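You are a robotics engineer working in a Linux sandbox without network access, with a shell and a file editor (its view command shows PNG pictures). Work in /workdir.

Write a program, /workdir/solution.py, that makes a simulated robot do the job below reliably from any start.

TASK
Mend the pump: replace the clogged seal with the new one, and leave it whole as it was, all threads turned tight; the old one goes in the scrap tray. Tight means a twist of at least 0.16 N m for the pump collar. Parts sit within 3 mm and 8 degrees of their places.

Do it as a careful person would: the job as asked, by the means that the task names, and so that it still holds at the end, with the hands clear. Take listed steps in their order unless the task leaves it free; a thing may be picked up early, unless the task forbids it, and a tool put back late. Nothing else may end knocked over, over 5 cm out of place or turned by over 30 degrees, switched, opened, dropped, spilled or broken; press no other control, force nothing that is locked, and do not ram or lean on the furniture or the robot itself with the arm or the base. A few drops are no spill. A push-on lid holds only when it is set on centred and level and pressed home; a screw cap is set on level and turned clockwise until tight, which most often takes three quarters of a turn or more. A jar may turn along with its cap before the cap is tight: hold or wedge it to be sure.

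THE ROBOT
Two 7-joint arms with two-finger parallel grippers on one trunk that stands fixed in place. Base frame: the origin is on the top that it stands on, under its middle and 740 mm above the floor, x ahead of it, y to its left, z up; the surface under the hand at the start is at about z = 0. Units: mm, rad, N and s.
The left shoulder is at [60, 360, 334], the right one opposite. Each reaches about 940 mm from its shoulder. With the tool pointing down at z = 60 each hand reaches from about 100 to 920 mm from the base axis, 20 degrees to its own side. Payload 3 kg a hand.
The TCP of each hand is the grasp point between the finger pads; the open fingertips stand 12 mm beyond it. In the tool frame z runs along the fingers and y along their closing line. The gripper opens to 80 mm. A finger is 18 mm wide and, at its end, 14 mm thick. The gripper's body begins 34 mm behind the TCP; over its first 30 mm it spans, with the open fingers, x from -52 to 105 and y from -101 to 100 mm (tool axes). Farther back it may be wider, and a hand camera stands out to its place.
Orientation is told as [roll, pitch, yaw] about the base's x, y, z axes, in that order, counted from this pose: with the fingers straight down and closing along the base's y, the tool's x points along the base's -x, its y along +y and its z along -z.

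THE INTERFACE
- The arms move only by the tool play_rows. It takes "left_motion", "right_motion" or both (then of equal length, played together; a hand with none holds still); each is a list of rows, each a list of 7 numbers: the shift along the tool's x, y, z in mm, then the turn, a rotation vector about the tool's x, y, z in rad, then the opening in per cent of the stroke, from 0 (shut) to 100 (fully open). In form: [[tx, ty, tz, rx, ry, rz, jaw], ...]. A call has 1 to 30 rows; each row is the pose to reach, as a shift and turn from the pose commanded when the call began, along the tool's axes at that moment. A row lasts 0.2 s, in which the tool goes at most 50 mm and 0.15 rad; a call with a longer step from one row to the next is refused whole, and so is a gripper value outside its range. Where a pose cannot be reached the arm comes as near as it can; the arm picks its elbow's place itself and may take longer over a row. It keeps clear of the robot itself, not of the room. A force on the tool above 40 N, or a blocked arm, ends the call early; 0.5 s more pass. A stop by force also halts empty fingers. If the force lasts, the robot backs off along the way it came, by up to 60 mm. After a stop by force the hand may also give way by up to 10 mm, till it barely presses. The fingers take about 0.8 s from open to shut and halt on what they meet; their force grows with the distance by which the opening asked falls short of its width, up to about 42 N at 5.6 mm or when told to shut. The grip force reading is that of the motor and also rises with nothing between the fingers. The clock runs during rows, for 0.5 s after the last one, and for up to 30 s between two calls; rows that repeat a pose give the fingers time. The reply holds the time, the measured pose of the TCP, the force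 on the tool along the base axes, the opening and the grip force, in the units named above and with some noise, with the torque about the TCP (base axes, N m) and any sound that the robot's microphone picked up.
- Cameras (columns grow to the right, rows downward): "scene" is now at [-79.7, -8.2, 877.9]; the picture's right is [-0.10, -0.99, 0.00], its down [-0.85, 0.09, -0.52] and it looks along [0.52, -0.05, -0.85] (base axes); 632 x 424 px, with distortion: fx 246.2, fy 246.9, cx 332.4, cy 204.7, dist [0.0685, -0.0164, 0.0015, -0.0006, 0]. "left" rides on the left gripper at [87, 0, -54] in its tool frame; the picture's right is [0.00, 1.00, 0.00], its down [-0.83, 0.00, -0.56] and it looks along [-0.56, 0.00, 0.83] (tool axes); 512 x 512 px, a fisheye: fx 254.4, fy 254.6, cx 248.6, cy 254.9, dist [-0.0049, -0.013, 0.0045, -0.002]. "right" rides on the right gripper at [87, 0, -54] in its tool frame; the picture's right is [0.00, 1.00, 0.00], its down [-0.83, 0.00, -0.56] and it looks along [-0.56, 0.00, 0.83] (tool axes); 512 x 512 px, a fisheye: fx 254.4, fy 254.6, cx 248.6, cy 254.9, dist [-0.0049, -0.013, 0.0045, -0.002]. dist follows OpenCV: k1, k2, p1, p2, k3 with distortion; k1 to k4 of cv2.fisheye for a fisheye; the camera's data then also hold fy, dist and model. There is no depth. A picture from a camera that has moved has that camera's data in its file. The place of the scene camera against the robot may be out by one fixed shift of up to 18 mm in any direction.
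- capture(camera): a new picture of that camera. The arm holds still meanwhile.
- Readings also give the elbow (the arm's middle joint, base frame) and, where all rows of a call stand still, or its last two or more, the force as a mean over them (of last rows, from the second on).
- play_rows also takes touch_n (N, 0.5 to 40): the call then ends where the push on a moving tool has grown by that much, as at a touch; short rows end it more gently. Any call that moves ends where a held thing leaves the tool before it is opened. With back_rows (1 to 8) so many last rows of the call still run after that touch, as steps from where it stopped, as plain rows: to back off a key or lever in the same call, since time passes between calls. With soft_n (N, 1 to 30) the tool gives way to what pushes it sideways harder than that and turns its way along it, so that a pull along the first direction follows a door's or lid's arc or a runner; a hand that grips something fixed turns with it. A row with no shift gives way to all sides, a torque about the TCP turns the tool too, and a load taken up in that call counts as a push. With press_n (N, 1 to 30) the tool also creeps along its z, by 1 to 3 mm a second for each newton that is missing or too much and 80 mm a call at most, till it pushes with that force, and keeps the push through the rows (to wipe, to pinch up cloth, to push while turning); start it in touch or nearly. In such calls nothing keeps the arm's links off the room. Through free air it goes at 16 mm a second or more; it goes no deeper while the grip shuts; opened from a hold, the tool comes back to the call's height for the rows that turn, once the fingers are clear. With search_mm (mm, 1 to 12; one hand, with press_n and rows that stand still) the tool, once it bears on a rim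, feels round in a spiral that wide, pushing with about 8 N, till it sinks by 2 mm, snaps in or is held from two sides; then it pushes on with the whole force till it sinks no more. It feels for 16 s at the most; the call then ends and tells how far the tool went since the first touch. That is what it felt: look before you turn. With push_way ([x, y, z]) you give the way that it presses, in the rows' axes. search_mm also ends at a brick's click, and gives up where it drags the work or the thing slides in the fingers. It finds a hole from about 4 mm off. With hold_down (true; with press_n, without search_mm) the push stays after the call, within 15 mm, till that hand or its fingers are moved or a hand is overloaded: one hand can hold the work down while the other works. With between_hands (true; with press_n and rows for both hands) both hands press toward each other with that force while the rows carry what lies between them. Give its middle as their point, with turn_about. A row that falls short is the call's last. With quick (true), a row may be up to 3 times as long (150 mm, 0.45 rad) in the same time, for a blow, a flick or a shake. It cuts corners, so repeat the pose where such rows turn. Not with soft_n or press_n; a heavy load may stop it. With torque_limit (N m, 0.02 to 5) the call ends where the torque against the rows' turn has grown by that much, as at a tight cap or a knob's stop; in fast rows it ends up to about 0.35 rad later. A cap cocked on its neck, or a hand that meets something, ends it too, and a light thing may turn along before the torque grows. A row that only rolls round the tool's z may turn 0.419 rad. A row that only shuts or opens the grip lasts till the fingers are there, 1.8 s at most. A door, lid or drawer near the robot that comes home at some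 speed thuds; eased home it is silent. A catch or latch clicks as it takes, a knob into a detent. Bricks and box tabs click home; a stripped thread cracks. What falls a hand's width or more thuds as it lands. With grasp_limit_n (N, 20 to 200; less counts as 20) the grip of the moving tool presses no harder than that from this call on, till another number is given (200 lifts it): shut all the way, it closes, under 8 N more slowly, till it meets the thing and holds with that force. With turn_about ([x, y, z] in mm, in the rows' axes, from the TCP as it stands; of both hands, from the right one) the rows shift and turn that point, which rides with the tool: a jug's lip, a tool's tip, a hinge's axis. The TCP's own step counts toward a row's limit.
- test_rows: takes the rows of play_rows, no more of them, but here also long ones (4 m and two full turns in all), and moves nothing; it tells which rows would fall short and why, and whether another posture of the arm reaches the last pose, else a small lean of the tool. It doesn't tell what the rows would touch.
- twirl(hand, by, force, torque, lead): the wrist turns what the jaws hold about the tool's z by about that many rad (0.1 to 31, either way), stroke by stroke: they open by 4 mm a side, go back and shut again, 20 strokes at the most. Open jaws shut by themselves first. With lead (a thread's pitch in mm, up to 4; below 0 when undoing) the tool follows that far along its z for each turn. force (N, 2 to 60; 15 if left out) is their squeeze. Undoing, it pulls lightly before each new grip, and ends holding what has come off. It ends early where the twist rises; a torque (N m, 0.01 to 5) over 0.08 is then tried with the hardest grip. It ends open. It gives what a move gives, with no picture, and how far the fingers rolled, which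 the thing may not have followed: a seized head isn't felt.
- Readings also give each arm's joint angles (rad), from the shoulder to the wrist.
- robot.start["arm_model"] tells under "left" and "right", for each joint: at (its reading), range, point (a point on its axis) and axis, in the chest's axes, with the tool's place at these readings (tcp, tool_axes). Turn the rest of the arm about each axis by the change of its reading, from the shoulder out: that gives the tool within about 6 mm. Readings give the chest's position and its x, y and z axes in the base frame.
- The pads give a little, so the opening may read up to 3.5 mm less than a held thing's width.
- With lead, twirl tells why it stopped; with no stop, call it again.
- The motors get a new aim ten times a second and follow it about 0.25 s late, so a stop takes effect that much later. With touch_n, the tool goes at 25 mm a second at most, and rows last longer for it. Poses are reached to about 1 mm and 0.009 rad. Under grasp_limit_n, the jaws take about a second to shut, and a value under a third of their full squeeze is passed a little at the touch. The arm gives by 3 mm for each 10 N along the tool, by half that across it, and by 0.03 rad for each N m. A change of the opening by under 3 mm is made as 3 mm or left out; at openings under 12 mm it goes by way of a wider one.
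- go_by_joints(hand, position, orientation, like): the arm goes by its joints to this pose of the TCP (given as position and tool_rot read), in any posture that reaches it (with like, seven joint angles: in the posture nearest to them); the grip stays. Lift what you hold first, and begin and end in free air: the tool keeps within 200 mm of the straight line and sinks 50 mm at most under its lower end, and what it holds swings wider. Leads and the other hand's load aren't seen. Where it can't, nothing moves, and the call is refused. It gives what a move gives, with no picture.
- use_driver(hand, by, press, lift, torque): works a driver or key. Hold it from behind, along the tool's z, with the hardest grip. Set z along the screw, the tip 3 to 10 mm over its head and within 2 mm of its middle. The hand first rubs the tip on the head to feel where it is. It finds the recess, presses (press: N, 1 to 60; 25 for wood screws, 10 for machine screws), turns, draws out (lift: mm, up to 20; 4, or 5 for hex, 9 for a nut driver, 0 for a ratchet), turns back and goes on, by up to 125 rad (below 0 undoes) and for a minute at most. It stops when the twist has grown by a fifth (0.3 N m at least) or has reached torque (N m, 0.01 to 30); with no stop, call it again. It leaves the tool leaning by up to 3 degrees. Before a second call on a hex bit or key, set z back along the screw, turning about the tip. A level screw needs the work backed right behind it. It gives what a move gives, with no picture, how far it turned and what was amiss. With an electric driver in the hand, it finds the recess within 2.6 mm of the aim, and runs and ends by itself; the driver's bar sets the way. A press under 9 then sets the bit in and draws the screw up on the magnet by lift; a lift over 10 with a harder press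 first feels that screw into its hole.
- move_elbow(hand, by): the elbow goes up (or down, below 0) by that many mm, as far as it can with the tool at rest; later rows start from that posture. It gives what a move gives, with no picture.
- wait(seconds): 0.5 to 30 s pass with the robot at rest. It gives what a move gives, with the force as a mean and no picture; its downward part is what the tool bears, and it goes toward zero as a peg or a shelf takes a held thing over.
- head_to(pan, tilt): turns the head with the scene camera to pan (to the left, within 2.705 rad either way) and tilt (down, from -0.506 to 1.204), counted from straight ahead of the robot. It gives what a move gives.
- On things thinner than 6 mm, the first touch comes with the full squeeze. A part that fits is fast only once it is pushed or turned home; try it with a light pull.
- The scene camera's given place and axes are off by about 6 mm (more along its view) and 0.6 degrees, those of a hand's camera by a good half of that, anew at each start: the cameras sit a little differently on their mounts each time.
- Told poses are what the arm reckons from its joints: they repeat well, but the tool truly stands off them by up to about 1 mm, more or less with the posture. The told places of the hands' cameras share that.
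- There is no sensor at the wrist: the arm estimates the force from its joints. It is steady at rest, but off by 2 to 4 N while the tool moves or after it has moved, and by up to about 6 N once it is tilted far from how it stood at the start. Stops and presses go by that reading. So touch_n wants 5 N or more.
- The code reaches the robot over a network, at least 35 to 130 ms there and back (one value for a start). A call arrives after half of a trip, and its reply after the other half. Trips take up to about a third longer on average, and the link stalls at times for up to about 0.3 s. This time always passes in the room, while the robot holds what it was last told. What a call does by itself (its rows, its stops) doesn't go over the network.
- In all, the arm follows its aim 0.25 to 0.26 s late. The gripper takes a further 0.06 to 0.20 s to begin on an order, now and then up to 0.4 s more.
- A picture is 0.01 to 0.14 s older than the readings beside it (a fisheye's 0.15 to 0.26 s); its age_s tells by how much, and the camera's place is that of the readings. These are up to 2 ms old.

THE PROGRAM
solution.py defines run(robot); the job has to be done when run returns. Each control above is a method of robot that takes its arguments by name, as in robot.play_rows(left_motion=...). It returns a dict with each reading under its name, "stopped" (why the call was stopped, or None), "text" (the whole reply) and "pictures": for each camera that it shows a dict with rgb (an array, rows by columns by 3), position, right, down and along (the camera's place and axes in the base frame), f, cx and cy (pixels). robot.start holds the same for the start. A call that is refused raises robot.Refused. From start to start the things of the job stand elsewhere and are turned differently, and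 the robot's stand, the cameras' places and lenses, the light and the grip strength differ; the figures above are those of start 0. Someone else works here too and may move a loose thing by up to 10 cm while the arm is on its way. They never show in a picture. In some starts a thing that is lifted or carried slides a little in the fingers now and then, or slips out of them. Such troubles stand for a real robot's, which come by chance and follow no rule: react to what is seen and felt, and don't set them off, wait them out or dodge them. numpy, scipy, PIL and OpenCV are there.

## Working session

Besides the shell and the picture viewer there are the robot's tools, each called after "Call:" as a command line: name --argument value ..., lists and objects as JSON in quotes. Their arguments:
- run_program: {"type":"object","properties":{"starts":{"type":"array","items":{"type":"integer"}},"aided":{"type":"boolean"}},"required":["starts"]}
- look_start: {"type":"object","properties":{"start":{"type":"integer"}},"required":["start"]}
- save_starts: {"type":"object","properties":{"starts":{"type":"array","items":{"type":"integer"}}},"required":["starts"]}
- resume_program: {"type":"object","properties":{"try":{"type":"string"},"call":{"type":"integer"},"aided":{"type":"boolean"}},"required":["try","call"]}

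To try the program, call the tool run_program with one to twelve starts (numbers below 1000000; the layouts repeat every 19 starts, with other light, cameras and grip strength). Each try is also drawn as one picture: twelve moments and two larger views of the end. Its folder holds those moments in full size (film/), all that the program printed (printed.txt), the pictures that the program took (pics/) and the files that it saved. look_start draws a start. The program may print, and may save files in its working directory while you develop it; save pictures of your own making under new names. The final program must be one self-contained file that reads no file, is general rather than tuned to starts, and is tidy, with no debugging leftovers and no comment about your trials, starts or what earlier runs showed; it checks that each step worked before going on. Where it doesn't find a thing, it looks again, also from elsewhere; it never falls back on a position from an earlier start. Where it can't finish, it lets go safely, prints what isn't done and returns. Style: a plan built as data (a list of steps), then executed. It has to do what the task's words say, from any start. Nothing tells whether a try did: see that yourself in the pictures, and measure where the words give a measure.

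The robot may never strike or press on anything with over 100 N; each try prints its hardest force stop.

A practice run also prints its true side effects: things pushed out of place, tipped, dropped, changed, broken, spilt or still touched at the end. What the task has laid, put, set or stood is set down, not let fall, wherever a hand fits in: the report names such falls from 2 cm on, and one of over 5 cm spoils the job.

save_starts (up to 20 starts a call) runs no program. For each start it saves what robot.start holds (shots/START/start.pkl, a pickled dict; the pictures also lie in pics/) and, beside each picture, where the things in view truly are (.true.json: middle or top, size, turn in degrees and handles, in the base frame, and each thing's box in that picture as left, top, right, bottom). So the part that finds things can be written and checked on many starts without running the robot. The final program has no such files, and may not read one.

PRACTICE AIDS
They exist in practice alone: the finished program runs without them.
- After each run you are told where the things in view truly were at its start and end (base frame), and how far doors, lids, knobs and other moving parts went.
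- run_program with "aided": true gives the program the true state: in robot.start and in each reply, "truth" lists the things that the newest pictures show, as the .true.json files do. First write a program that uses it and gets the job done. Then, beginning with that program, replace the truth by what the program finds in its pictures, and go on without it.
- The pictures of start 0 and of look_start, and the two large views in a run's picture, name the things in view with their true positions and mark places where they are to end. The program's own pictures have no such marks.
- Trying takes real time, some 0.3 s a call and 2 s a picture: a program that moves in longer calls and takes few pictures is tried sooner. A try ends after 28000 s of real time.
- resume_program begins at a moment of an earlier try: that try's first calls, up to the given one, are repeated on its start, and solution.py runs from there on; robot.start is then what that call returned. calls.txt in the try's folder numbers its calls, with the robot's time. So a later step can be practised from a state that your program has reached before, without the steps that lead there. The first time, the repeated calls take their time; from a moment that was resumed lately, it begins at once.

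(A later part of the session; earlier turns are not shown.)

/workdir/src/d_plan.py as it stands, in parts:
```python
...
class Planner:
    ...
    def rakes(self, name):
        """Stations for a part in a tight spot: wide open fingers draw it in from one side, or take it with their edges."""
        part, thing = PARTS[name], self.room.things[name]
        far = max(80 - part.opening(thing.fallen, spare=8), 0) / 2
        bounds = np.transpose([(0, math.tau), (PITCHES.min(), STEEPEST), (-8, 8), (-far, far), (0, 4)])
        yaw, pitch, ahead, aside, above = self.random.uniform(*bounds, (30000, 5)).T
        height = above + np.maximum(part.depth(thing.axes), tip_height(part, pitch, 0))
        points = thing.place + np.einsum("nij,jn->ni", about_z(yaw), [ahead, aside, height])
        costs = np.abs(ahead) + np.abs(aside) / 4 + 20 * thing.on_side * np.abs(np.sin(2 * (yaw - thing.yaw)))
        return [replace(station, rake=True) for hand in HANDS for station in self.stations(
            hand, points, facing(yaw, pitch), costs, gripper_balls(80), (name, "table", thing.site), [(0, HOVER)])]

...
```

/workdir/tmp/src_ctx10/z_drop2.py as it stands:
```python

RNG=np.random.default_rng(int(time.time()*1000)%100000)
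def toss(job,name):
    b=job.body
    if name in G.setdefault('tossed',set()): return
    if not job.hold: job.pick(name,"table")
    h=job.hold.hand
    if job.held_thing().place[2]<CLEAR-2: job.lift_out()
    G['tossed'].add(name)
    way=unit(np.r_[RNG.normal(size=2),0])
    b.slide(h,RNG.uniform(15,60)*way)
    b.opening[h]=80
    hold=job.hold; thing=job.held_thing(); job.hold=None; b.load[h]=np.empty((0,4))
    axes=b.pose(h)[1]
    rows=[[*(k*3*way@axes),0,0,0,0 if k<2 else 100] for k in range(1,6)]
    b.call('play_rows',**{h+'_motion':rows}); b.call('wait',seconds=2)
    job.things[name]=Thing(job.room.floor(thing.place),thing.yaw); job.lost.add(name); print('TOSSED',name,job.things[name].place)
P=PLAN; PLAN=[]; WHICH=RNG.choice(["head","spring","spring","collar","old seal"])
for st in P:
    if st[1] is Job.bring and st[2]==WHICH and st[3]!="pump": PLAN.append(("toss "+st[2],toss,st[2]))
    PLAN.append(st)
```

Call:
run_program --starts '[384,386,383,377]' --aided true

```text
start 384: the program ran to its end; ended at 770 s after 446 calls; force stops 0; side effects: none; picture: runs/042_start384/film.png
truly, at the start (base frame, mm): new seal middle [119.0, 24.0, 8.0], turned 4.0 degrees; pump collar middle [70.0, 150.0, 100.0], turned -90.0 degrees; pump head middle [52.0, 150.0, 154.0], turned -90.0 degrees; scrap tray top [100.0, -170.0, 4.0], turned -90.0 degrees; pump leaflet middle [281.0, 241.0, 133.0], turned -92.0 degrees
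truly, at the end (base frame, mm): new seal middle [211.0, -60.0, 8.0], turned -7.0 degrees; pump spring middle [405.0, -45.0, 11.0], turned -151.0 degrees; pump collar middle [70.0, 150.0, 100.0], turned -90.0 degrees; pump head middle [296.0, -153.0, 11.0], turned -14.0 degrees; scrap tray top [100.0, -170.0, 4.0], turned -90.0 degrees; scrap tray middle [100.0, -170.0, 13.0], turned -90.0 degrees; green paint jug middle [70.0, 150.0, 46.0], turned -90.0 degrees; pump leaflet middle [281.0, 241.0, 133.0], turned -92.0 degrees
  50 DRY ok [ 61.7 -25.2   0. ] right [172. -40.   0.] miss [-0.7  0.6 -0.6] slack 9.8
  76 DRY ok [ 77.2 -25.8   0. ] right [-168.  -38.    0.] miss [0.2 0.8 0.8] slack 12.3
  76 DRY none [30.8 59.9  0. ]
 107 DRY fail [62.3 27.4  0. ] right [162. -51.   0.] the right arm does not reach that far
 109 DRY none [61.4 45.4  0. ]
 144 DRY ok [75.4 -7.9  0. ] right [-167.  -36.    0.] miss [-1.  -0.1 -0.4] slack 5.9
 144 DRY none [54.7 42.3  0. ]
 184 DRY ok [66.3  2.7  0. ] left [158. -49.   0.] miss [ 0.1 -0.3  0.4] slack 5.8
 244 RAKED new seal (0, 0) [-14.  19.   0.] [ -0.5 -21.4  19.2] width 24.8 (0, 0) [253.  -59.4   0. ]
 298 RAKED new seal (0, 0) [ 57. -32.   0.] [ 4.5 21.6 19.1] width 24.8 (0, 0) [210.  -60.6   0. ]
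 350 RAKED new seal (0, 0) [-92.  -9.   0.] [  3.2 -10.4  18.1] width 24.8 (0, 0) [210.4 -59.3   0. ]
 539 RAKED spring (0, 0) [175.   5.   0.] [ -4.  -17.7  15. ] width 17.0 (0, 0) [423.2 -45.5   0. ]
 588 RAKED spring (0, 0) [175.   8.   0.] [  6.4 -19.4  15.8] width 17.0 (90, 0) [427.  -86.5   0. ]
 631 RAKED spring (0, 0) [-165.   -1.    0.] [-4.1 23.2 16.9] width 17.0 (0, 0) [405.6 -45.2   0. ]
 674 RAKED head (0, 0) [-77.  -6.   0.] [ 0.4 10.8 17. ] width 32.8 (0, 0) [ 300.3 -134.8    0. ]
 719 RAKED head (0, 0) [-25.  10.   0.] [  3.7 -16.3  18.3] width 32.5 (0, 0) [ 312.2 -135.1    0. ]
 769 RAKED head (0, 0) [118.  -1.   0.] [-3.   3.2 14.8] width 34.0 (0, 0) [ 300.7 -136.7    0. ]
 769 The pump is mended.

start 386: the program ran to its end; ended at 1052 s after 613 calls; force stops 0; side effects: none; picture: runs/042_start386/film.png
truly, at the start (base frame, mm): new seal middle [140.0, -11.0, 8.0], turned 129.0 degrees; pump collar middle [120.0, 200.0, 100.0], turned -90.0 degrees; pump head middle [102.0, 200.0, 154.0], turned -90.0 degrees; scrap tray top [150.0, -120.0, 4.0], turned -90.0 degrees
truly, at the end (base frame, mm): pump plunger middle [120.0, 200.0, 105.0], turned -90.0 degrees; new seal middle [316.0, -149.0, 8.0], turned -140.0 degrees; pump spring middle [404.0, -135.0, 11.0], turned -98.0 degrees; pump collar middle [120.0, 200.0, 100.0], turned -90.0 degrees; pump head middle [429.0, -253.0, 11.0], turned -160.0 degrees; scrap tray top [150.0, -120.0, 4.0], turned -90.0 degrees; scrap tray middle [150.0, -120.0, 13.0], turned -90.0 degrees
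  61 DRY ok [ 43.7 -54.8   0. ] left [126. -44.   0.] miss [0.5 0.1 0.5] slack 11.6
  92 DRY ok [54.8 50.9  0. ] left [-174.  -47.    0.] miss [ 0.1  0.6 -0.4] slack 5.9
 129 DRY ok [62.5 25.6  0. ] left [178. -45.   0.] miss [ 0.2 -0.3 -0.2] slack 6.6
 167 DRY ok [69.8 23.4  0. ] left [170. -42.   0.] miss [0.1 0.  0.1] slack 10.2
 183 DRY ok [ 88.8 -13.5   0. ] left [139. -42.   0.] miss [-0.2 -0.1  0.4] slack 10.6
 205 DRY ok [ 69.5 -12.8   0. ] left [-179.  -42.    0.] miss [-0.1  0.3 -0. ] slack 6.3
 224 DRY ok [ 87.2 -10.1   0. ] left [139. -38.   0.] miss [-0.  -0.1 -0.3] slack 9.9
 277 RAKED new seal (0, 0) [-39.  -1.   0.] [-5.7 12.1 13.7] width 25.0 (0, 0) [136.4  30.5   0. ]
 332 RAKED new seal (0, 0) [48.  9.  0.] [ 0.8 12.6 18.1] width 25.0 (0, 0) [ 329.3 -150.8    0. ]
 386 RAKED new seal (0, 0) [-145.   16.    0.] [ 7.3 16.6 15.8] width 25.0 (0, 0) [ 316.5 -149.2    0. ]
 591 RAKED spring (0, 0) [-6.  3.  0.] [-3.1 -7.8 17.2] width 17.2 (0, 0) [ 403.  -119.7    0. ]
 644 RAKED spring (0, 0) [97. -7.  0.] [ -7.5 -21.3  15.9] width 16.8 (0, 0) [ 389.3 -120.3    0. ]
 691 RAKED spring (0, 0) [143.  -9.   0.] [ -4.1 -23.9  15.6] width 17.2 (0, 0) [ 402.8 -135.4    0. ]
 742 RAKED head (0, 0) [-150.    9.    0.] [ 2.  15.7 15.6] width 32.4 (0, 0) [ 314.5 -271.4    0. ]
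 783 forced: the fingers closed to 0 mm on the head
 863 RAKED head (0, 0) [-84.  -6.   0.] [ 6.7 13.3 17.1] width 32.4 (0, 0) [ 389.2 -270.3    0. ]
 907 RAKED head (0, 0) [-172.  -12.    0.] [  2.1 -13.1  18.5] width 32.4 (0, 0) [ 373.7 -269.9    0. ]
 930 forced: the fingers met something over the head
 966 RAKED head (0, 0) [-162.    1.    0.] [-6.4  6.6 15.9] width 32.4 (0, 0) [ 419.3 -270.8    0. ]
1009 RAKED head (0, 0) [28. -1.  0.] [ 2.4 -3.8 13.8] width 33.5 (0, 0) [ 419.8 -269.1    0. ]
1052 RAKED head (0, 0) [-19.   1.   0.] [ 6.   2.1 17.2] width 32.4 (0, 0) [ 434.5 -269.2    0. ]
1052 The pump is mended.

start 383: the program ran to its end; ended at 889 s after 510 calls; force stops 0; side effects: none; picture: runs/042_start383/film.png
truly, at the start (base frame, mm): new seal middle [162.0, -59.0, 8.0], turned -179.0 degrees; pump collar middle [170.0, 150.0, 100.0], turned -90.0 degrees; pump head middle [152.0, 150.0, 154.0], turned -90.0 degrees; scrap tray top [166.0, -143.0, 4.0], turned -180.0 degrees; pump leaflet middle [359.0, 87.0, 133.0], turned -93.0 degrees
truly, at the end (base frame, mm): pump plunger middle [170.0, 150.0, 105.0], turned -90.0 degrees; new seal middle [134.0, -30.0, 8.0], turned 171.0 degrees; pump spring middle [375.0, 390.0, 11.0], turned 51.0 degrees; pump collar middle [170.0, 149.0, 100.0], turned -90.0 degrees; pump head middle [381.0, -224.0, 11.0], turned -154.0 degrees; scrap tray top [166.0, -143.0, 4.0], turned -180.0 degrees; scrap tray middle [166.0, -143.0, 13.0], turned -180.0 degrees; pump leaflet middle [359.0, 87.0, 133.0], turned -93.0 degrees
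  60 DRY ok [83.7 16.4  0. ] left [137. -51.   0.] miss [-0.4 -0.6  0.1] slack 10.8
  94 DRY ok [64. 58.  0.] right [73. 22.  0.] miss [ 0.2 -0.1 -0.1] slack 4.9
 137 DRY ok [82.  57.3  0. ] right [76. 23.  0.] miss [-0.  -0.1 -0.6] slack 4.9
 172 DRY ok [ 52.9 -45.1   0. ] left [121. -50.   0.] miss [-0.1 -0.   0.6] slack 17.0
 215 DRY ok [67.3  8.1  0. ] left [166. -49.   0.] miss [-0.4  0.2 -0.4] slack 5.7
 256 DRY ok [74.9 50.8  0. ] right [76. 24.  0.] miss [ 0.4 -0.5 -0.2] slack 3.3
 288 DRY ok [73.3 74.4  0. ] right [58. -1.  0.] miss [ 0.5 -0.5  0.2] slack 6.9
 345 RAKED new seal (0, 0) [-76.  -9.   0.] [ -1.1 -12.5  18.4] width 24.9 (0, 0) [164.5 -14.7   0. ]
 395 RAKED new seal (0, 0) [53.  5.  0.] [ 6.   4.6 15.5] width 24.9 (0, 0) [134.7 -14.    0. ]
 441 RAKED new seal (0, 0) [-39.   8.   0.] [ 7.2 -9.3 15.5] width 25.2 (0, 0) [134.7 -29.9   0. ]
 622 forced: the spring slipped out of the fingers
 672 RAKED spring (0, 0) [165.  14.   0.] [  4.2 -26.1  16.7] width 16.8 (0, 0) [179.4  15.2   0. ]
 733 RAKED spring (0, 0) [49. -6.  0.] [-5.3 -0.6 15.2] width 17.1 (0, 0) [390.1 390.3   0. ]
 777 RAKED spring (0, 0) [-110.  -28.    0.] [ 7.2 -7.6 19. ] width 17.7 (0, 0) [374.6 389.9   0. ]
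 811 RAKED head (0, 0) [154. -40.   0.] [-5.8  2.6 19.5] width 32.5 (0, 0) [ 360.2 -240.1    0. ]
 852 RAKED head (0, 0) [-8.  9.  0.] [ 4.1 -6.2 16.4] width 32.5 (0, 0) [ 373.3 -255.2    0. ]
 889 RAKED head (0, 0) [0. 7. 0.] [ 2.8 -8.8 17. ] width 32.5 (0, 0) [ 388.4 -239.     0. ]
 889 The pump is mended.

start 377: the program ran to its end; ended at 1041 s after 598 calls; force stops 0; side effects: none; picture: runs/042_start377/film.png
truly, at the start (base frame, mm): new seal middle [108.0, -29.0, 8.0], turned 61.0 degrees; pump collar middle [170.0, 150.0, 100.0], turned -90.0 degrees; pump head middle [152.0, 150.0, 154.0], turned -90.0 degrees; scrap tray top [145.0, -147.0, 4.0], turned -19.0 degrees; pump leaflet middle [456.0, 84.0, 133.0], turned -90.0 degrees; green paint jug middle [170.0, 150.0, 46.0], turned -90.0 degrees
truly, at the end (base frame, mm): new seal middle [195.0, -29.0, 8.0], turned 50.0 degrees; pump spring middle [254.0, 30.0, 11.0], turned -129.0 degrees; pump collar middle [170.0, 150.0, 100.0], turned -90.0 degrees; pump head middle [286.0, -205.0, 11.0], turned -178.0 degrees; scrap tray top [145.0, -147.0, 4.0], turned -19.0 degrees; scrap tray middle [145.0, -147.0, 13.0], turned -19.0 degrees; pump leaflet middle [456.0, 84.0, 133.0], turned -90.0 degrees; green paint jug middle [170.0, 150.0, 46.0], turned -90.0 degrees
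  80 DRY ok [84.2 62.7  0. ] right [-105.   10.    0.] miss [-0.2 -0.2  0.4] slack 3.4
 133 DRY ok [79.  -0.5  0. ] left [144. -49.   0.] miss [ 0.1 -0.2  0.2] slack 13.2
 161 DRY ok [64.3 24.   0. ] left [164. -44.   0.] miss [-0.2 -0.1  0. ] slack 0.9
 203 DRY ok [57.3 50.8  0. ] right [69. 23.  0.] miss [-0.3 -0.2  0.7] slack 4.5
 227 DRY ok [ 80.9 -10.9   0. ] right [-143.  -42.    0.] miss [-0.5 -0.3 -0.5] slack 10.0
 281 DRY ok [16.3 67.9  0. ] right [-80. -50.   0.] miss [-0.2 -0.1  0.3] slack 16.1
 312 DRY ok [ 79.2 -14.5   0. ] right [-156.  -44.    0.] miss [-0.2  0.1  0.4] slack 10.4
 354 RAKED new seal (0, 0) [39. 14.  0.] [  1.8 -22.   17.4] width 24.8 (0, 0) [225.    0.3   0. ]
 386 forced: the fingers closed to 0 mm on the new seal
 446 RAKED new seal (0, 0) [-67.  13.   0.] [ 5.6 16.9 18.3] width 24.5 (0, 0) [196.2 -16.    0. ]
 494 RAKED new seal (0, 0) [ 20. -12.   0.] [-5.8  2.1 17.4] width 24.5 (0, 0) [239.7   0.1   0. ]
 536 RAKED new seal (0, 0) [-155.   -5.    0.] [ 0.7 18.6 15. ] width 24.8 (0, 0) [195.3 -29.1   0. ]
 685 RAKED spring (0, 0) [-48.  -4.   0.] [-4.4  3.3 14.2] width 17.2 (0, 0) [271.1  13.8   0. ]
 729 RAKED spring (0, 0) [ 74. -12.   0.] [-3.9 -7.7 18.7] width 16.8 (0, 0) [240.3  30.1   0. ]
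 769 RAKED spring (0, 0) [ 76. -23.   0.] [-3.2 21.8 18.1] width 16.7 (0, 0) [254.6  29.6   0. ]
 816 RAKED head (0, 0) [ 49. -19.   0.] [-5.8 -1.9 17.6] width 32.5 (0, 0) [ 283.  -210.5    0. ]
 862 RAKED head (0, 0) [143. -20.   0.] [-7.4 16.4 18.6] width 32.0 (0, 0) [ 285.6 -222.3    0. ]
 897 forced: the fingers met something over the head
 945 RAKED head (0, 0) [113. -16.   0.] [-3.2 -2.4 16.9] width 32.6 (0, 0) [ 284.8 -239.9    0. ]
 995 RAKED head (0, 0) [60.  0.  0.] [ 4.   8.2 14.1] width 33.7 (0, 0) [ 299.7 -223.2    0. ]
1041 RAKED head (0, 0) [97. -6.  0.] [ 1.6 12.  16.6] width 32.1 (0, 0) [ 285.7 -224.3    0. ]
1041 The pump is mended.
```

```bash
cd /workdir && sed -i 's/(PITCHES.min(), STEEPEST), (-8, 8), (-far, far)/(PITCHES.min(), STEEPEST), (-7, 7), (-far, far)/' src/d_plan.py && ./mk.sh src/z_dev.py src/z_drop2.py
```

```text
2068 solution.py
```

Call:
run_program --starts '[390,391,392,393,394,395,396,397,398,399,400,401]' --aided true

```text
start 390: the program ran to its end; ended at 590 s after 369 calls; force stops 0; side effects: none; picture: runs/043_start390/film.png
truly, at the start (base frame, mm): new seal middle [69.0, -179.0, 8.0], turned -144.0 degrees; pump collar middle [170.0, -50.0, 100.0], turned -90.0 degrees; pump head middle [152.0, -50.0, 154.0], turned -90.0 degrees; scrap tray top [233.0, -218.0, 4.0], turned 75.0 degrees; pump leaflet middle [451.0, -108.0, 133.0], turned -104.0 degrees; green paint jug middle [170.0, -50.0, 46.0], turned -90.0 degrees; scrap tray middle [233.0, -218.0, 13.0], turned 75.0 degrees
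truly, at the end (base frame, mm): pump spring middle [170.0, -50.0, 131.0], turned -96.0 degrees; pump collar middle [170.0, -50.0, 100.0], turned -22.0 degrees; pump head middle [152.0, -50.0, 154.0], turned -90.0 degrees; clogged seal middle [226.0, -214.0, 12.0], turned 87.0 degrees; scrap tray top [233.0, -218.0, 4.0], turned 75.0 degrees
 269 TOSSED old seal [164.  -79.3  72. ]
 590 The pump is mended.

start 391: the program ran to its end; ended at 591 s after 355 calls; force stops 0; side effects: none; picture: runs/043_start391/film.png
truly, at the start (base frame, mm): new seal middle [211.0, 0.0, 8.0], turned 14.0 degrees; pump collar middle [120.0, 100.0, 100.0], turned -90.0 degrees; pump head middle [102.0, 100.0, 154.0], turned -90.0 degrees; scrap tray top [181.0, -115.0, 4.0], turned -170.0 degrees; pump leaflet middle [434.0, 90.0, 133.0], turned -89.0 degrees
truly, at the end (base frame, mm): pump collar middle [120.0, 100.0, 100.0], turned -39.0 degrees; pump head middle [102.0, 102.0, 155.0], turned -94.0 degrees; clogged seal middle [178.0, -115.0, 12.0], turned -108.0 degrees; scrap tray top [181.0, -115.0, 4.0], turned -170.0 degrees
  92 TOSSED head [90.3 76.5 72. ]
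 591 The pump is mended.

start 392: the program ran to its end; ended at 633 s after 376 calls; force stops 0; side effects: none; picture: runs/043_start392/film.png
truly, at the start (base frame, mm): new seal middle [63.0, -135.0, 8.0], turned 4.0 degrees; pump collar middle [170.0, 50.0, 100.0], turned -90.0 degrees; pump head middle [152.0, 50.0, 154.0], turned -90.0 degrees; scrap tray top [233.0, -177.0, 4.0], turned -98.0 degrees; pump leaflet middle [384.0, 154.0, 133.0], turned -101.0 degrees; scrap tray middle [233.0, -177.0, 13.0], turned -98.0 degrees; green paint jug middle [170.0, 50.0, 46.0], turned -90.0 degrees
truly, at the end (base frame, mm): pump barrel middle [170.0, 50.0, 64.0], turned -91.0 degrees; pump plunger middle [170.0, 50.0, 105.0], turned -93.0 degrees; new seal middle [170.0, 50.0, 109.0], turned 21.0 degrees; pump spring middle [170.0, 50.0, 131.0], turned -61.0 degrees; pump collar middle [170.0, 50.0, 100.0], turned -158.0 degrees; pump head middle [152.0, 49.0, 154.0], turned -89.0 degrees; clogged seal middle [231.0, -174.0, 12.0], turned -80.0 degrees; scrap tray top [233.0, -177.0, 4.0], turned -98.0 degrees
  92 TOSSED head [212.4  81.3  72. ]
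 552 press the head on: the head has been moved
 558 press the head on: the head has been moved
 565 press the head on: the head has been moved
 576 press the head on: the head has been moved
 633 The pump is mended.

start 393: the program ran to its end; ended at 797 s after 478 calls; force stops 0; side effects: none; picture: runs/043_start393/film.png
truly, at the start (base frame, mm): new seal middle [277.0, -65.0, 8.0], turned -136.0 degrees; pump collar middle [170.0, 150.0, 100.0], turned -90.0 degrees; pump head middle [152.0, 150.0, 154.0], turned -90.0 degrees; scrap tray top [163.0, -146.0, 4.0], turned -22.0 degrees; pump leaflet middle [388.0, 237.0, 133.0], turned -92.0 degrees
truly, at the end (base frame, mm): pump plunger middle [170.0, 150.0, 105.0], turned -92.0 degrees; pump spring middle [171.0, 150.0, 131.0], turned -63.0 degrees; pump collar middle [170.0, 150.0, 100.0], turned -34.0 degrees; pump head middle [152.0, 151.0, 153.0], turned -93.0 degrees; clogged seal middle [164.0, -148.0, 12.0], turned 92.0 degrees; scrap tray top [163.0, -146.0, 4.0], turned -22.0 degrees; pump leaflet middle [389.0, 237.0, 133.0], turned -92.0 degrees
 112 TOSSED head [190.7 144.1  72. ]
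 650 press the head on: the right arm was stopped on its way: stopped (right hand): the held thing left the tool; the commanded pose is now the measured one
 797 The pump is mended.

start 394: the program ran to its end; ended at 628 s after 364 calls; force stops 0; side effects: none; picture: runs/043_start394/film.png
truly, at the start (base frame, mm): new seal middle [166.0, -72.0, 8.0], turned -50.0 degrees; pump collar middle [120.0, 100.0, 100.0], turned -90.0 degrees; pump head middle [102.0, 100.0, 154.0], turned -90.0 degrees; scrap tray top [132.0, -172.0, 4.0], turned -21.0 degrees; pump leaflet middle [399.0, 36.0, 133.0], turned -97.0 degrees; scrap tray middle [132.0, -172.0, 13.0], turned -21.0 degrees
truly, at the end (base frame, mm): new seal middle [120.0, 100.0, 109.0], turned -50.0 degrees; pump collar middle [120.0, 100.0, 100.0], turned -168.0 degrees; pump head middle [102.0, 100.0, 154.0], turned -90.0 degrees; clogged seal middle [131.0, -175.0, 12.0], turned 80.0 degrees; scrap tray top [132.0, -172.0, 4.0], turned -21.0 degrees
 136 toss spring: the right arm does not reach that far
 228 unscrew the collar: the collar slipped out of the fingers
 628 The pump is mended.

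start 395: the program ran to its end; ended at 670 s after 415 calls; force stops 0; side effects: none; picture: runs/043_start395/film.png
truly, at the start (base frame, mm): new seal middle [246.0, -9.0, 8.0], turned -35.0 degrees; pump collar middle [170.0, 100.0, 100.0], turned -90.0 degrees; pump head middle [152.0, 100.0, 154.0], turned -90.0 degrees; scrap tray top [200.0, -220.0, 4.0], turned -90.0 degrees; pump leaflet middle [463.0, -10.0, 133.0], turned -77.0 degrees
truly, at the end (base frame, mm): pump collar middle [170.0, 100.0, 100.0], turned -135.0 degrees; pump head middle [152.0, 100.0, 154.0], turned -89.0 degrees; clogged seal middle [200.0, -220.0, 12.0], turned -169.0 degrees; scrap tray top [200.0, -220.0, 4.0], turned -90.0 degrees
  93 TOSSED head [169.7 143.   72. ]
 670 The pump is mended.

start 396: the program ran to its end; ended at 582 s after 349 calls; force stops 0; side effects: none; picture: runs/043_start396/film.png
truly, at the start (base frame, mm): new seal middle [108.0, -29.0, 8.0], turned 61.0 degrees; pump collar middle [170.0, 150.0, 100.0], turned -90.0 degrees; pump head middle [152.0, 150.0, 154.0], turned -90.0 degrees; scrap tray top [145.0, -147.0, 4.0], turned -19.0 degrees; pump leaflet middle [456.0, 84.0, 133.0], turned -90.0 degrees; green paint jug middle [170.0, 150.0, 46.0], turned -90.0 degrees
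truly, at the end (base frame, mm): pump barrel middle [170.0, 150.0, 64.0], turned -91.0 degrees; pump plunger middle [170.0, 150.0, 105.0], turned -90.0 degrees; new seal middle [170.0, 150.0, 109.0], turned 66.0 degrees; pump spring middle [170.0, 150.0, 131.0], turned -138.0 degrees; pump collar middle [170.0, 150.0, 100.0], turned -101.0 degrees; pump head middle [153.0, 150.0, 154.0], turned -90.0 degrees; clogged seal middle [145.0, -151.0, 12.0], turned 174.0 degrees; scrap tray top [145.0, -147.0, 4.0], turned -19.0 degrees
 267 TOSSED old seal [155.  125.7  72. ]
 582 The pump is mended.

start 397: the program ran to its end; ended at 678 s after 421 calls; force stops 0; side effects: none; picture: runs/043_start397/film.png
truly, at the start (base frame, mm): new seal middle [136.0, -55.0, 8.0], turned 124.0 degrees; pump collar middle [120.0, 100.0, 100.0], turned -90.0 degrees; pump head middle [102.0, 100.0, 154.0], turned -90.0 degrees; scrap tray top [150.0, -220.0, 4.0], turned -90.0 degrees; pump leaflet middle [402.0, 53.0, 133.0], turned -79.0 degrees; scrap tray middle [150.0, -220.0, 13.0], turned -90.0 degrees; green paint jug middle [120.0, 100.0, 46.0], turned -90.0 degrees
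truly, at the end (base frame, mm): pump collar middle [120.0, 100.0, 100.0], turned -156.0 degrees; pump head middle [102.0, 100.0, 154.0], turned -90.0 degrees; clogged seal middle [157.0, -232.0, 12.0], turned -50.0 degrees; scrap tray top [160.0, -240.0, 4.0], turned -88.0 degrees
 266 TOSSED old seal [111.8  48.3  72. ]
 354 put the clogged seal in the scrap tray: the fingers closed to 0 mm on the old seal
 678 The pump is mended.

start 398: the program ran to its end; ended at 614 s after 389 calls; force stops 0; side effects: none; picture: runs/043_start398/film.png
truly, at the start (base frame, mm): new seal middle [128.0, 0.0, 8.0], turned -46.0 degrees; pump collar middle [170.0, 150.0, 100.0], turned -90.0 degrees; pump head middle [152.0, 150.0, 154.0], turned -90.0 degrees; scrap tray top [200.0, -170.0, 4.0], turned -90.0 degrees; pump leaflet middle [460.0, 68.0, 133.0], turned -94.0 degrees; scrap tray middle [200.0, -170.0, 13.0], turned -90.0 degrees
truly, at the end (base frame, mm): pump barrel middle [170.0, 150.0, 64.0], turned -90.0 degrees; pump plunger middle [171.0, 150.0, 105.0], turned -90.0 degrees; new seal middle [171.0, 150.0, 109.0], turned -118.0 degrees; pump spring middle [285.0, 60.0, 11.0], turned 40.0 degrees; pump collar middle [137.0, 241.0, 20.0], turned 64.0 degrees; pump head middle [239.0, -6.0, 11.0], turned -119.0 degrees; clogged seal middle [201.0, -169.0, 12.0], turned -11.0 degrees; scrap tray top [200.0, -170.0, 4.0], turned -90.0 degrees
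 226 TOSSED collar [162.6 169.6  72. ]
 356 set the collar on: no hand gets at the collar
 406 set the collar on: no hand gets at the collar
 453 set the collar on: no hand gets at the collar
 500 set the collar on: no hand gets at the collar
 547 set the collar on: no hand gets at the collar
 595 set the collar on: no hand gets at the collar
 614 Not done: set the collar on; turn the collar tight; put the spring back; press the head on; check the spout; take the hands clear

start 399: the program ran to its end; ended at 638 s after 393 calls; force stops 0; side effects: none; picture: runs/043_start399/film.png
truly, at the start (base frame, mm): new seal middle [139.0, -52.0, 8.0], turned 20.0 degrees; pump collar middle [120.0, 100.0, 100.0], turned -90.0 degrees; pump head middle [102.0, 100.0, 154.0], turned -90.0 degrees; scrap tray top [150.0, -220.0, 4.0], turned -90.0 degrees; pump leaflet middle [409.0, 199.0, 133.0], turned -87.0 degrees
truly, at the end (base frame, mm): pump barrel middle [120.0, 100.0, 64.0], turned -92.0 degrees; pump plunger middle [120.0, 100.0, 105.0], turned -88.0 degrees; new seal middle [120.0, 100.0, 109.0], turned 7.0 degrees; pump spring middle [120.0, 100.0, 131.0], turned 166.0 degrees; pump collar middle [120.0, 100.0, 100.0], turned -22.0 degrees; pump head middle [102.0, 100.0, 154.0], turned -91.0 degrees; clogged seal middle [151.0, -218.0, 12.0], turned 104.0 degrees; scrap tray top [150.0, -220.0, 4.0], turned -90.0 degrees; pump leaflet middle [409.0, 199.0, 133.0], turned -87.0 degrees
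 269 TOSSED old seal [111.7  83.7  72. ]
 383 fit the new seal: the new seal has been moved
 638 The pump is mended.

start 400: the program ran to its end; ended at 824 s after 512 calls; force stops 0; side effects: none; picture: runs/043_start400/film.png
truly, at the start (base frame, mm): new seal middle [207.0, -168.0, 8.0], turned -105.0 degrees; pump collar middle [170.0, 50.0, 100.0], turned -90.0 degrees; pump head middle [152.0, 50.0, 154.0], turned -90.0 degrees; scrap tray top [200.0, -270.0, 4.0], turned -90.0 degrees; pump leaflet middle [367.0, 84.0, 133.0], turned -87.0 degrees; scrap tray middle [200.0, -270.0, 13.0], turned -90.0 degrees
truly, at the end (base frame, mm): pump spring middle [170.0, 50.0, 131.0], turned -93.0 degrees; pump collar middle [170.0, 50.0, 100.0], turned 164.0 degrees; pump head middle [152.0, 51.0, 154.0], turned -91.0 degrees; clogged seal middle [210.0, -268.0, 12.0], turned -20.0 degrees; scrap tray top [200.0, -270.0, 4.0], turned -90.0 degrees
 139 TOSSED spring [218.3  55.6  72. ]
 824 The pump is mended.

start 401: the program ran to its end; ended at 631 s after 387 calls; force stops 0; side effects: none; picture: runs/043_start401/film.png
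truly, at the start (base frame, mm): new seal middle [245.0, -29.0, 8.0], turned -154.0 degrees; pump collar middle [170.0, 100.0, 100.0], turned -90.0 degrees; pump head middle [152.0, 100.0, 154.0], turned -90.0 degrees; scrap tray top [205.0, -137.0, 4.0], turned 97.0 degrees; pump leaflet middle [434.0, 31.0, 133.0], turned -85.0 degrees; scrap tray middle [205.0, -137.0, 13.0], turned 97.0 degrees
truly, at the end (base frame, mm): pump plunger middle [170.0, 100.0, 105.0], turned -89.0 degrees; pump spring middle [170.0, 100.0, 131.0], turned 157.0 degrees; pump collar middle [170.0, 100.0, 100.0], turned -105.0 degrees; pump head middle [152.0, 100.0, 154.0], turned -90.0 degrees; clogged seal middle [203.0, -137.0, 12.0], turned 62.0 degrees; scrap tray top [205.0, -137.0, 4.0], turned 97.0 degrees
 132 TOSSED spring [152.2 104.   72. ]
 631 The pump is mended.
```

```bash
cd /workdir && v(){ cut -c1-210 runs/$1/log.txt | grep -v "glance.*[0-9]$" | awk -v a=$2 -v b=$3 '($1>=a && $1<=b)'; echo; }; v 043_start398 220 410; v 043_start392 90 130; v 043_start392 520 633; v 043_start397 260 420; v 043_start394 120 240
```

```text
 220 unscrew the collar: done
 226 TOSSED collar [162.6 169.6  72. ]
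 226 toss collar: done
 235    changes [142.7 249.6   0. ] [113.2 229.    0. ] [223.2 -15.5   0. ] true [137. 241.   0.] 180
 236   station right [162.6 169.6 192. ] [90.  0.  0.]
 246    see #18 right collar True [137.5 238.5   0. ] shift [-25.1  68.9 -72. ] err [ 0.5 -2.5  0. ] TILT 180 LIE (90, 0) yaw 179  [0.0, 0.45, 0.42, 0.4] 
 246   station right [137.5 238.5 120. ] [-45.  15.   0.]
 256    see #19 right collar True [138.2 241.2   0. ] shift [0.7 2.8 0. ] err [1.2 0.2 0. ] TILT 180 LIE (180, 90) yaw 179  [0.54] 
 256 set the collar aside: done
 261   station right [171.1 148.9 121. ] [-20.   0.   0.]
 263    see #21 right old seal True [170.5 149.3   0. ] shift [-0.6  0.3  0. ] err [0.5 0.3 0. ] yaw 150.1 [0.68] 
 269    lower right to 121.0: -0.1 [-0.2, -0.5, 0.2]
 271    width 25.1
 275   station right [ 206.3 -175.1   23.8] [60.  0.  0.]
 284    see #23 right tray True [ 201.2 -170.2    0. ] shift [-5.1  5.   0. ] err [ 1.2 -0.2  0. ]  [0.8] held err [-0.1 -0.5  0.2]
 289    lower right to 23.8: +0.0 [0.1, -1.1, 0.1]
 291 put the clogged seal in the scrap tray: done
 296   station right [131.9  -3.4  20. ] [-35.  15.   0.]
 303    see #25 right new seal True [128.4  -0.2   0. ] shift [-3.5  3.2  0. ] err [ 0.4 -0.2  0. ]  [0.82] 
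 305    see #26 right new seal True [128.2  -0.7   0. ] shift [-0.2 -0.5  0. ] err [ 0.2 -0.7  0. ]  [0.87] 
 309    lower right to 20.0: -0.1 [-1.2, 0.6, 0.4]
 311    width 24.6
 314   station right [170.6 149.4 120.8] [-105.   15.   -0.]
 322    see #28 right jug True [171.3 149.2   0. ] shift [ 0.8 -0.   0. ] err [1.3 0.2 0. ] yaw 150.1 [0.52] held err [ 0.6 -0.5  2. ]
 328    lower right to 120.8: +1.5 [0.5, 0.5, -0.2]
 332    see #29 right new seal True [171.6 149.7   0. ] shift [0.3 0.5 0. ] err [1.6 0.7 0. ] yaw 150.1 [0.68] 
 332 fit the new seal: done
 342    changes [142.6 249.9   0. ] [113.4 229.1   0. ] [224.8 -14.4   0. ] true [137. 241.   0.] 180
 343   station right [138.2 241.2 120. ] [-45.  15.   0.]
 356    see #32 right collar True [138.9 240.7   0. ] shift [ 0.6 -0.5  0. ] err [ 1.9 -0.3  0. ] TILT 180 LIE (180, 90) yaw 179  [0.55] 
 356 set the collar on: no hand gets at the collar
 373    changes [142.7 249.8   0. ] [113.6 228.9   0. ] [225.  -14.7   0. ] true [137. 241.   0.] 180
 374   station right [138.9 240.7 120. ] [-30.  15.   0.]
 385    see #35 right collar True [138.7 241.    0. ] shift [-0.2  0.3  0. ] err [1.7 0.  0. ] TILT 180 LIE (180, 90) yaw 179  [0.63] 
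 396    changes [142.6 249.8   0. ] [113.2 229.4   0. ] [224.9 -13.8   0. ] true [137. 241.   0.] 180
 397   station right [138.7 241.  120. ] [-45.  15.   0.]
 406    see #38 right collar True [138.5 240.9   0. ] shift [-0.1 -0.2  0. ] err [ 1.5 -0.1  0. ] TILT 180 LIE (180, 90) yaw 179  [0.53] 
 406 set the collar on: no hand gets at the collar

  90    | play_rows heard: thud
  92 TOSSED head [212.4  81.3  72. ]
  92 toss head: done
 105    changes [261.1  95.9   0. ] true [212.5  82.4  70. ] 0
 106   station right [212.4  81.3 192. ] [-150.    0.    0.]
 115    see #10 right head True [212.2  81.7  72. ] shift [-0.2  0.4  0. ] err [-0.3 -0.7  2. ] yaw -166.7 yaw 11.3 [0.49] 

 520    lower right to 16.0: -0.1 [0.8, -1.3, 0.1]
 522    width 16.9
 526   station right [169.9  48.5 135.8] [85.  0.  0.]
 530    see #42 right jug True [170.6  50.3   0. ] shift [0.7 1.6 0. ] err [0.6 0.3 0. ] yaw 47.7 [0.47] held err [ 0.7 -0.7  0.3]
 535    lower right to 135.8: +0.6 [1.4, -1.9, 0.0]
 538    see #43 right spring True [170.5  50.1   0. ] shift [-0.  -0.2  0. ] err [0.5 0.1 0. ] yaw 47.7 [0.53] 
 538 put the spring back: done
 543   station right [ 390.8 -163.5   18.5] [-92.   0.   0.]
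 552    see #45 right head True [ 390.9 -162.9    0. ] shift [0.1 0.6 0. ] err [1.1 0.4 0. ] yaw -173.7 yaw 32.3 [0.53] 
 552 press the head on: the head has been moved
 556   station right [ 390.9 -162.9   18.5] [-118.    0.    0.]
 558    see #47 right head True [ 391.1 -163.3    0. ] shift [ 0.2 -0.4  0. ] err [1.3 0.  0. ] yaw 171.2 yaw 17.2 [0.52] 
 558 press the head on: the head has been moved
 562   station right [ 391.1 -163.3   18.5] [-123.    0.    0.]
 565    see #49 right head True [ 391.1 -163.2    0. ] shift [0.  0.1 0. ] err [1.3 0.2 0. ] yaw 155.5 yaw 1.5 [0.51] 
 565 press the head on: the head has been moved
 569   station right [ 391.1 -163.2   18.5] [146.   0.   0.]
 576    see #51 right head True [ 391.1 -164.3    0. ] shift [ 0.1 -1.1  0. ] err [ 1.4 -0.9  0. ] yaw 0.8 yaw -153.2 [0.37, 0.58, 0.2, 0.17] 
 576 press the head on: the head has been moved
 582   station right [ 391.1 -164.3   18.5] [-113.    0.    0.]
 588    see #53 right head True [ 390.6 -163.1    0. ] shift [-0.6  1.1  0. ] err [0.8 0.2 0. ] yaw -1.7 yaw -155.7 [0.67] 
 592    lower right to 18.5: +0.6 [1.5, -2.0, 0.7]
 594    width 32.6
 597   station right [170.6  50.2 162.1] [-138.    0.    0.]
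 606    see #55 right jug True [170.7  49.2   0. ] shift [ 0.2 -0.9  0. ] err [ 0.7 -0.8  0. ]  [0.76] held err [1.3 0.5 0.1] yaw -1.6
 610    lower right to 168.6: -0.2 [1.1, -1.3, 1.1]
 620    | play_rows heard: snap
 622    pressed True [170.9  50.1 142.8]
 626    see #56 right head True [170.9  49.8   0. ] shift [0.1 0.6 0. ] err [ 0.9 -0.2  0. ] yaw 181.3 [0.58] 
 626 press the head on: done
 626 check the spout: done
 633 take the hands clear: done
 633 The pump is mended.

 263    | play_rows heard: thud
 266 TOSSED old seal [111.8  48.3  72. ]
 266 toss old seal: done
 272    changes [  88.5 -189.4    0. ] [187.4 -30.5   0. ] [152.3 205.3   0. ] true [  90. -192.   -8.] 51
 274   station right [111.8  48.3 192. ] [45.  0.  0.]
 283    see #22 right old seal True [167.7  82.1  72. ] shift [55.9 33.8  0. ] err [ 77.7 274.1  80. ] TILT 51 LIE (90, 0) yaw -0  [0.23, 0.42, 0.29, 0.27] 
 283   station right [167.7  82.1 192. ] [180.   0.   0.]
 293    see #23 right old seal False [167.7  82.1  72. ] shift [0. 0. 0.] err [ 77.7 274.1  80. ] TILT 51 LIE (90, 0) yaw -0  [0.29, 0.32, 0.24, 0.21] 
 302   station left [  88.5 -189.4  120. ] [75.  0.  0.]
 311    see #24 left old seal True [  95.6 -188.3    0. ] shift [7.1 1.1 0. ] err [5.6 3.7 8. ] TILT 51 LIE (90, 0) yaw -1  [0.53] 
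 324    changes [  88.5 -189.6    0. ] [188.2 -32.5   0. ] [166.9 192.5   0. ] true [  90. -192.   -8.] 51
 325   station left [  95.6 -188.3  120. ] [75.  0.  0.]
 335    see #27 left old seal True [  94.8 -188.1    0. ] shift [-0.8  0.2  0. ] err [4.8 3.9 8. ] TILT 51 LIE (90, 0) yaw -2  [0.42] 
 340   station left [ 103.3 -179.    16.9] [-43. -16.   0.]
 348    lower left to 16.9: +1.1 [-1.2, 0.7, 1.8]
 354 put the clogged seal in the scrap tray: the fingers closed to 0 mm on the old seal
 367    changes [  79.6 -171.1    0. ] [ 138.1 -173.2    4. ] [ 187.3 -276.8    0. ] true [  72. -174.   -7.] 50
 368    glance leaflet 0.47 new seal 0.92 tray 0.93 ('MOVED', 'tray', array([ 156.8, -236.3,    0. ]), 'err [-3.2  3.7  0. ]')
 368   station left [  94.8 -188.1  120. ] [45.  0.  0.]
 379    see #31 left old seal True [  71.  -173.5    0. ] shift [-23.7  14.6   0. ] err [-1.   0.5  7. ] TILT 50 LIE (50, 0) yaw 109  [0.59] 
 386   station left [  68.1 -165.    16.4] [-71. -30.   0.]
 395    see #33 left old seal True [  70.2 -173.7    0. ] shift [-0.8 -0.2  0. ] err [-1.8  0.3  7. ] TILT 50 LIE (50, 0) yaw 110  [0.48] 
 400    lower left to 16.4: +0.4 [0.7, 1.6, 1.8]
 402    width 25.2
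 406   station left [ 155.9 -238.7   21.7] [70. 20. -0.]
 406    REFUSED go_by_joints left [ 89. -87. 195.] it found no way there; nothing moved
 409    REFUSED go_by_joints left [ 141. -191.  139.] it found no way there; nothing moved
 414    see #35 left tray True [ 156.6 -232.2    0. ] shift [-0.2  4.1  0. ] err [-3.4  7.8  0. ]  [0.69] held err [-1.1 -0.3  0.9] TILT 1
 418    lower left to 21.7: +0.8 [-1.2, 0.3, 0.7]

 123   station right [121.1 100.6 136. ] [-62.   0.   0.]
 126    see #11 right spring True [119.3 100.7   0. ] shift [-1.8  0.1  0. ] err [-0.7  0.7  0. ] yaw -110.5 [0.46] 
 131    lower right to 136.0: +0.3 [0.9, -0.9, 1.3]
 132    width 17.6
 136    | play_rows right hand out of reach, approached as far as the arm can: row 4 (row 4: the arm would meet the robot's body; short by 14.0 mm and 0.0 rad)
 136 toss spring: the right arm does not reach that far
 136 toss spring: done
 137   station right [224.9 -45.   16.1] [150.  -0.  -0.]
 148    lower right to 16.1: -0.6 [0.2, -1.1, 0.6]
 151    see #13 right spring True [224.3 -45.1   0. ] shift [-0.3  0.   0. ] err [ 0.3 -0.1  0. ]  [0.69] 
 151 set the spring aside: done
 155   station right [119.3 100.7 121. ] [-130.    0.    0.]
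 160    see #15 right collar True [120.7 100.    0. ] shift [ 1.4 -0.7  0. ] err [0.7 0.  0. ] yaw -110.5 [0.58] 
 166    lower right to 121.0: -0.4 [1.1, 0.6, 1.4]
 174    spin 4.00 of 4.00 True [120.2 100.3 122.4] [0.34, 0.03, -0.05] [0.0, -2.0, 1.1] z 80.0
 186    spin 4.00 of 4.00 True [120.5  99.7 124.6] [0.17, 0.13, -0.13] [0.4, -1.4, 1.1] z 81.9
 198    spin 4.01 of 4.00 True [120.5  99.3 126.9] [0.19, 0.26, -0.07] [0.8, -1.5, -0.6] z 83.8
 210    spin 4.00 of 4.00 True [120.5  99.7 128.6] [0.32, 0.12, -0.07] [0.2, -1.5, -0.3] z 85.7
 222    spin 4.00 of 4.00 True [120.5  99.8 129.9] [0.14, 0.16, -0.03] [0.2, -1.3, 1.1] z 87.6
 227    | play_rows stopped in row 13 (right hand): the held thing left the tool; the commanded pose is now the measured one
 228 unscrew the collar: the collar slipped out of the fingers
 231   station right [120.7 100.  130. ] [-170.    0.    0.]
```

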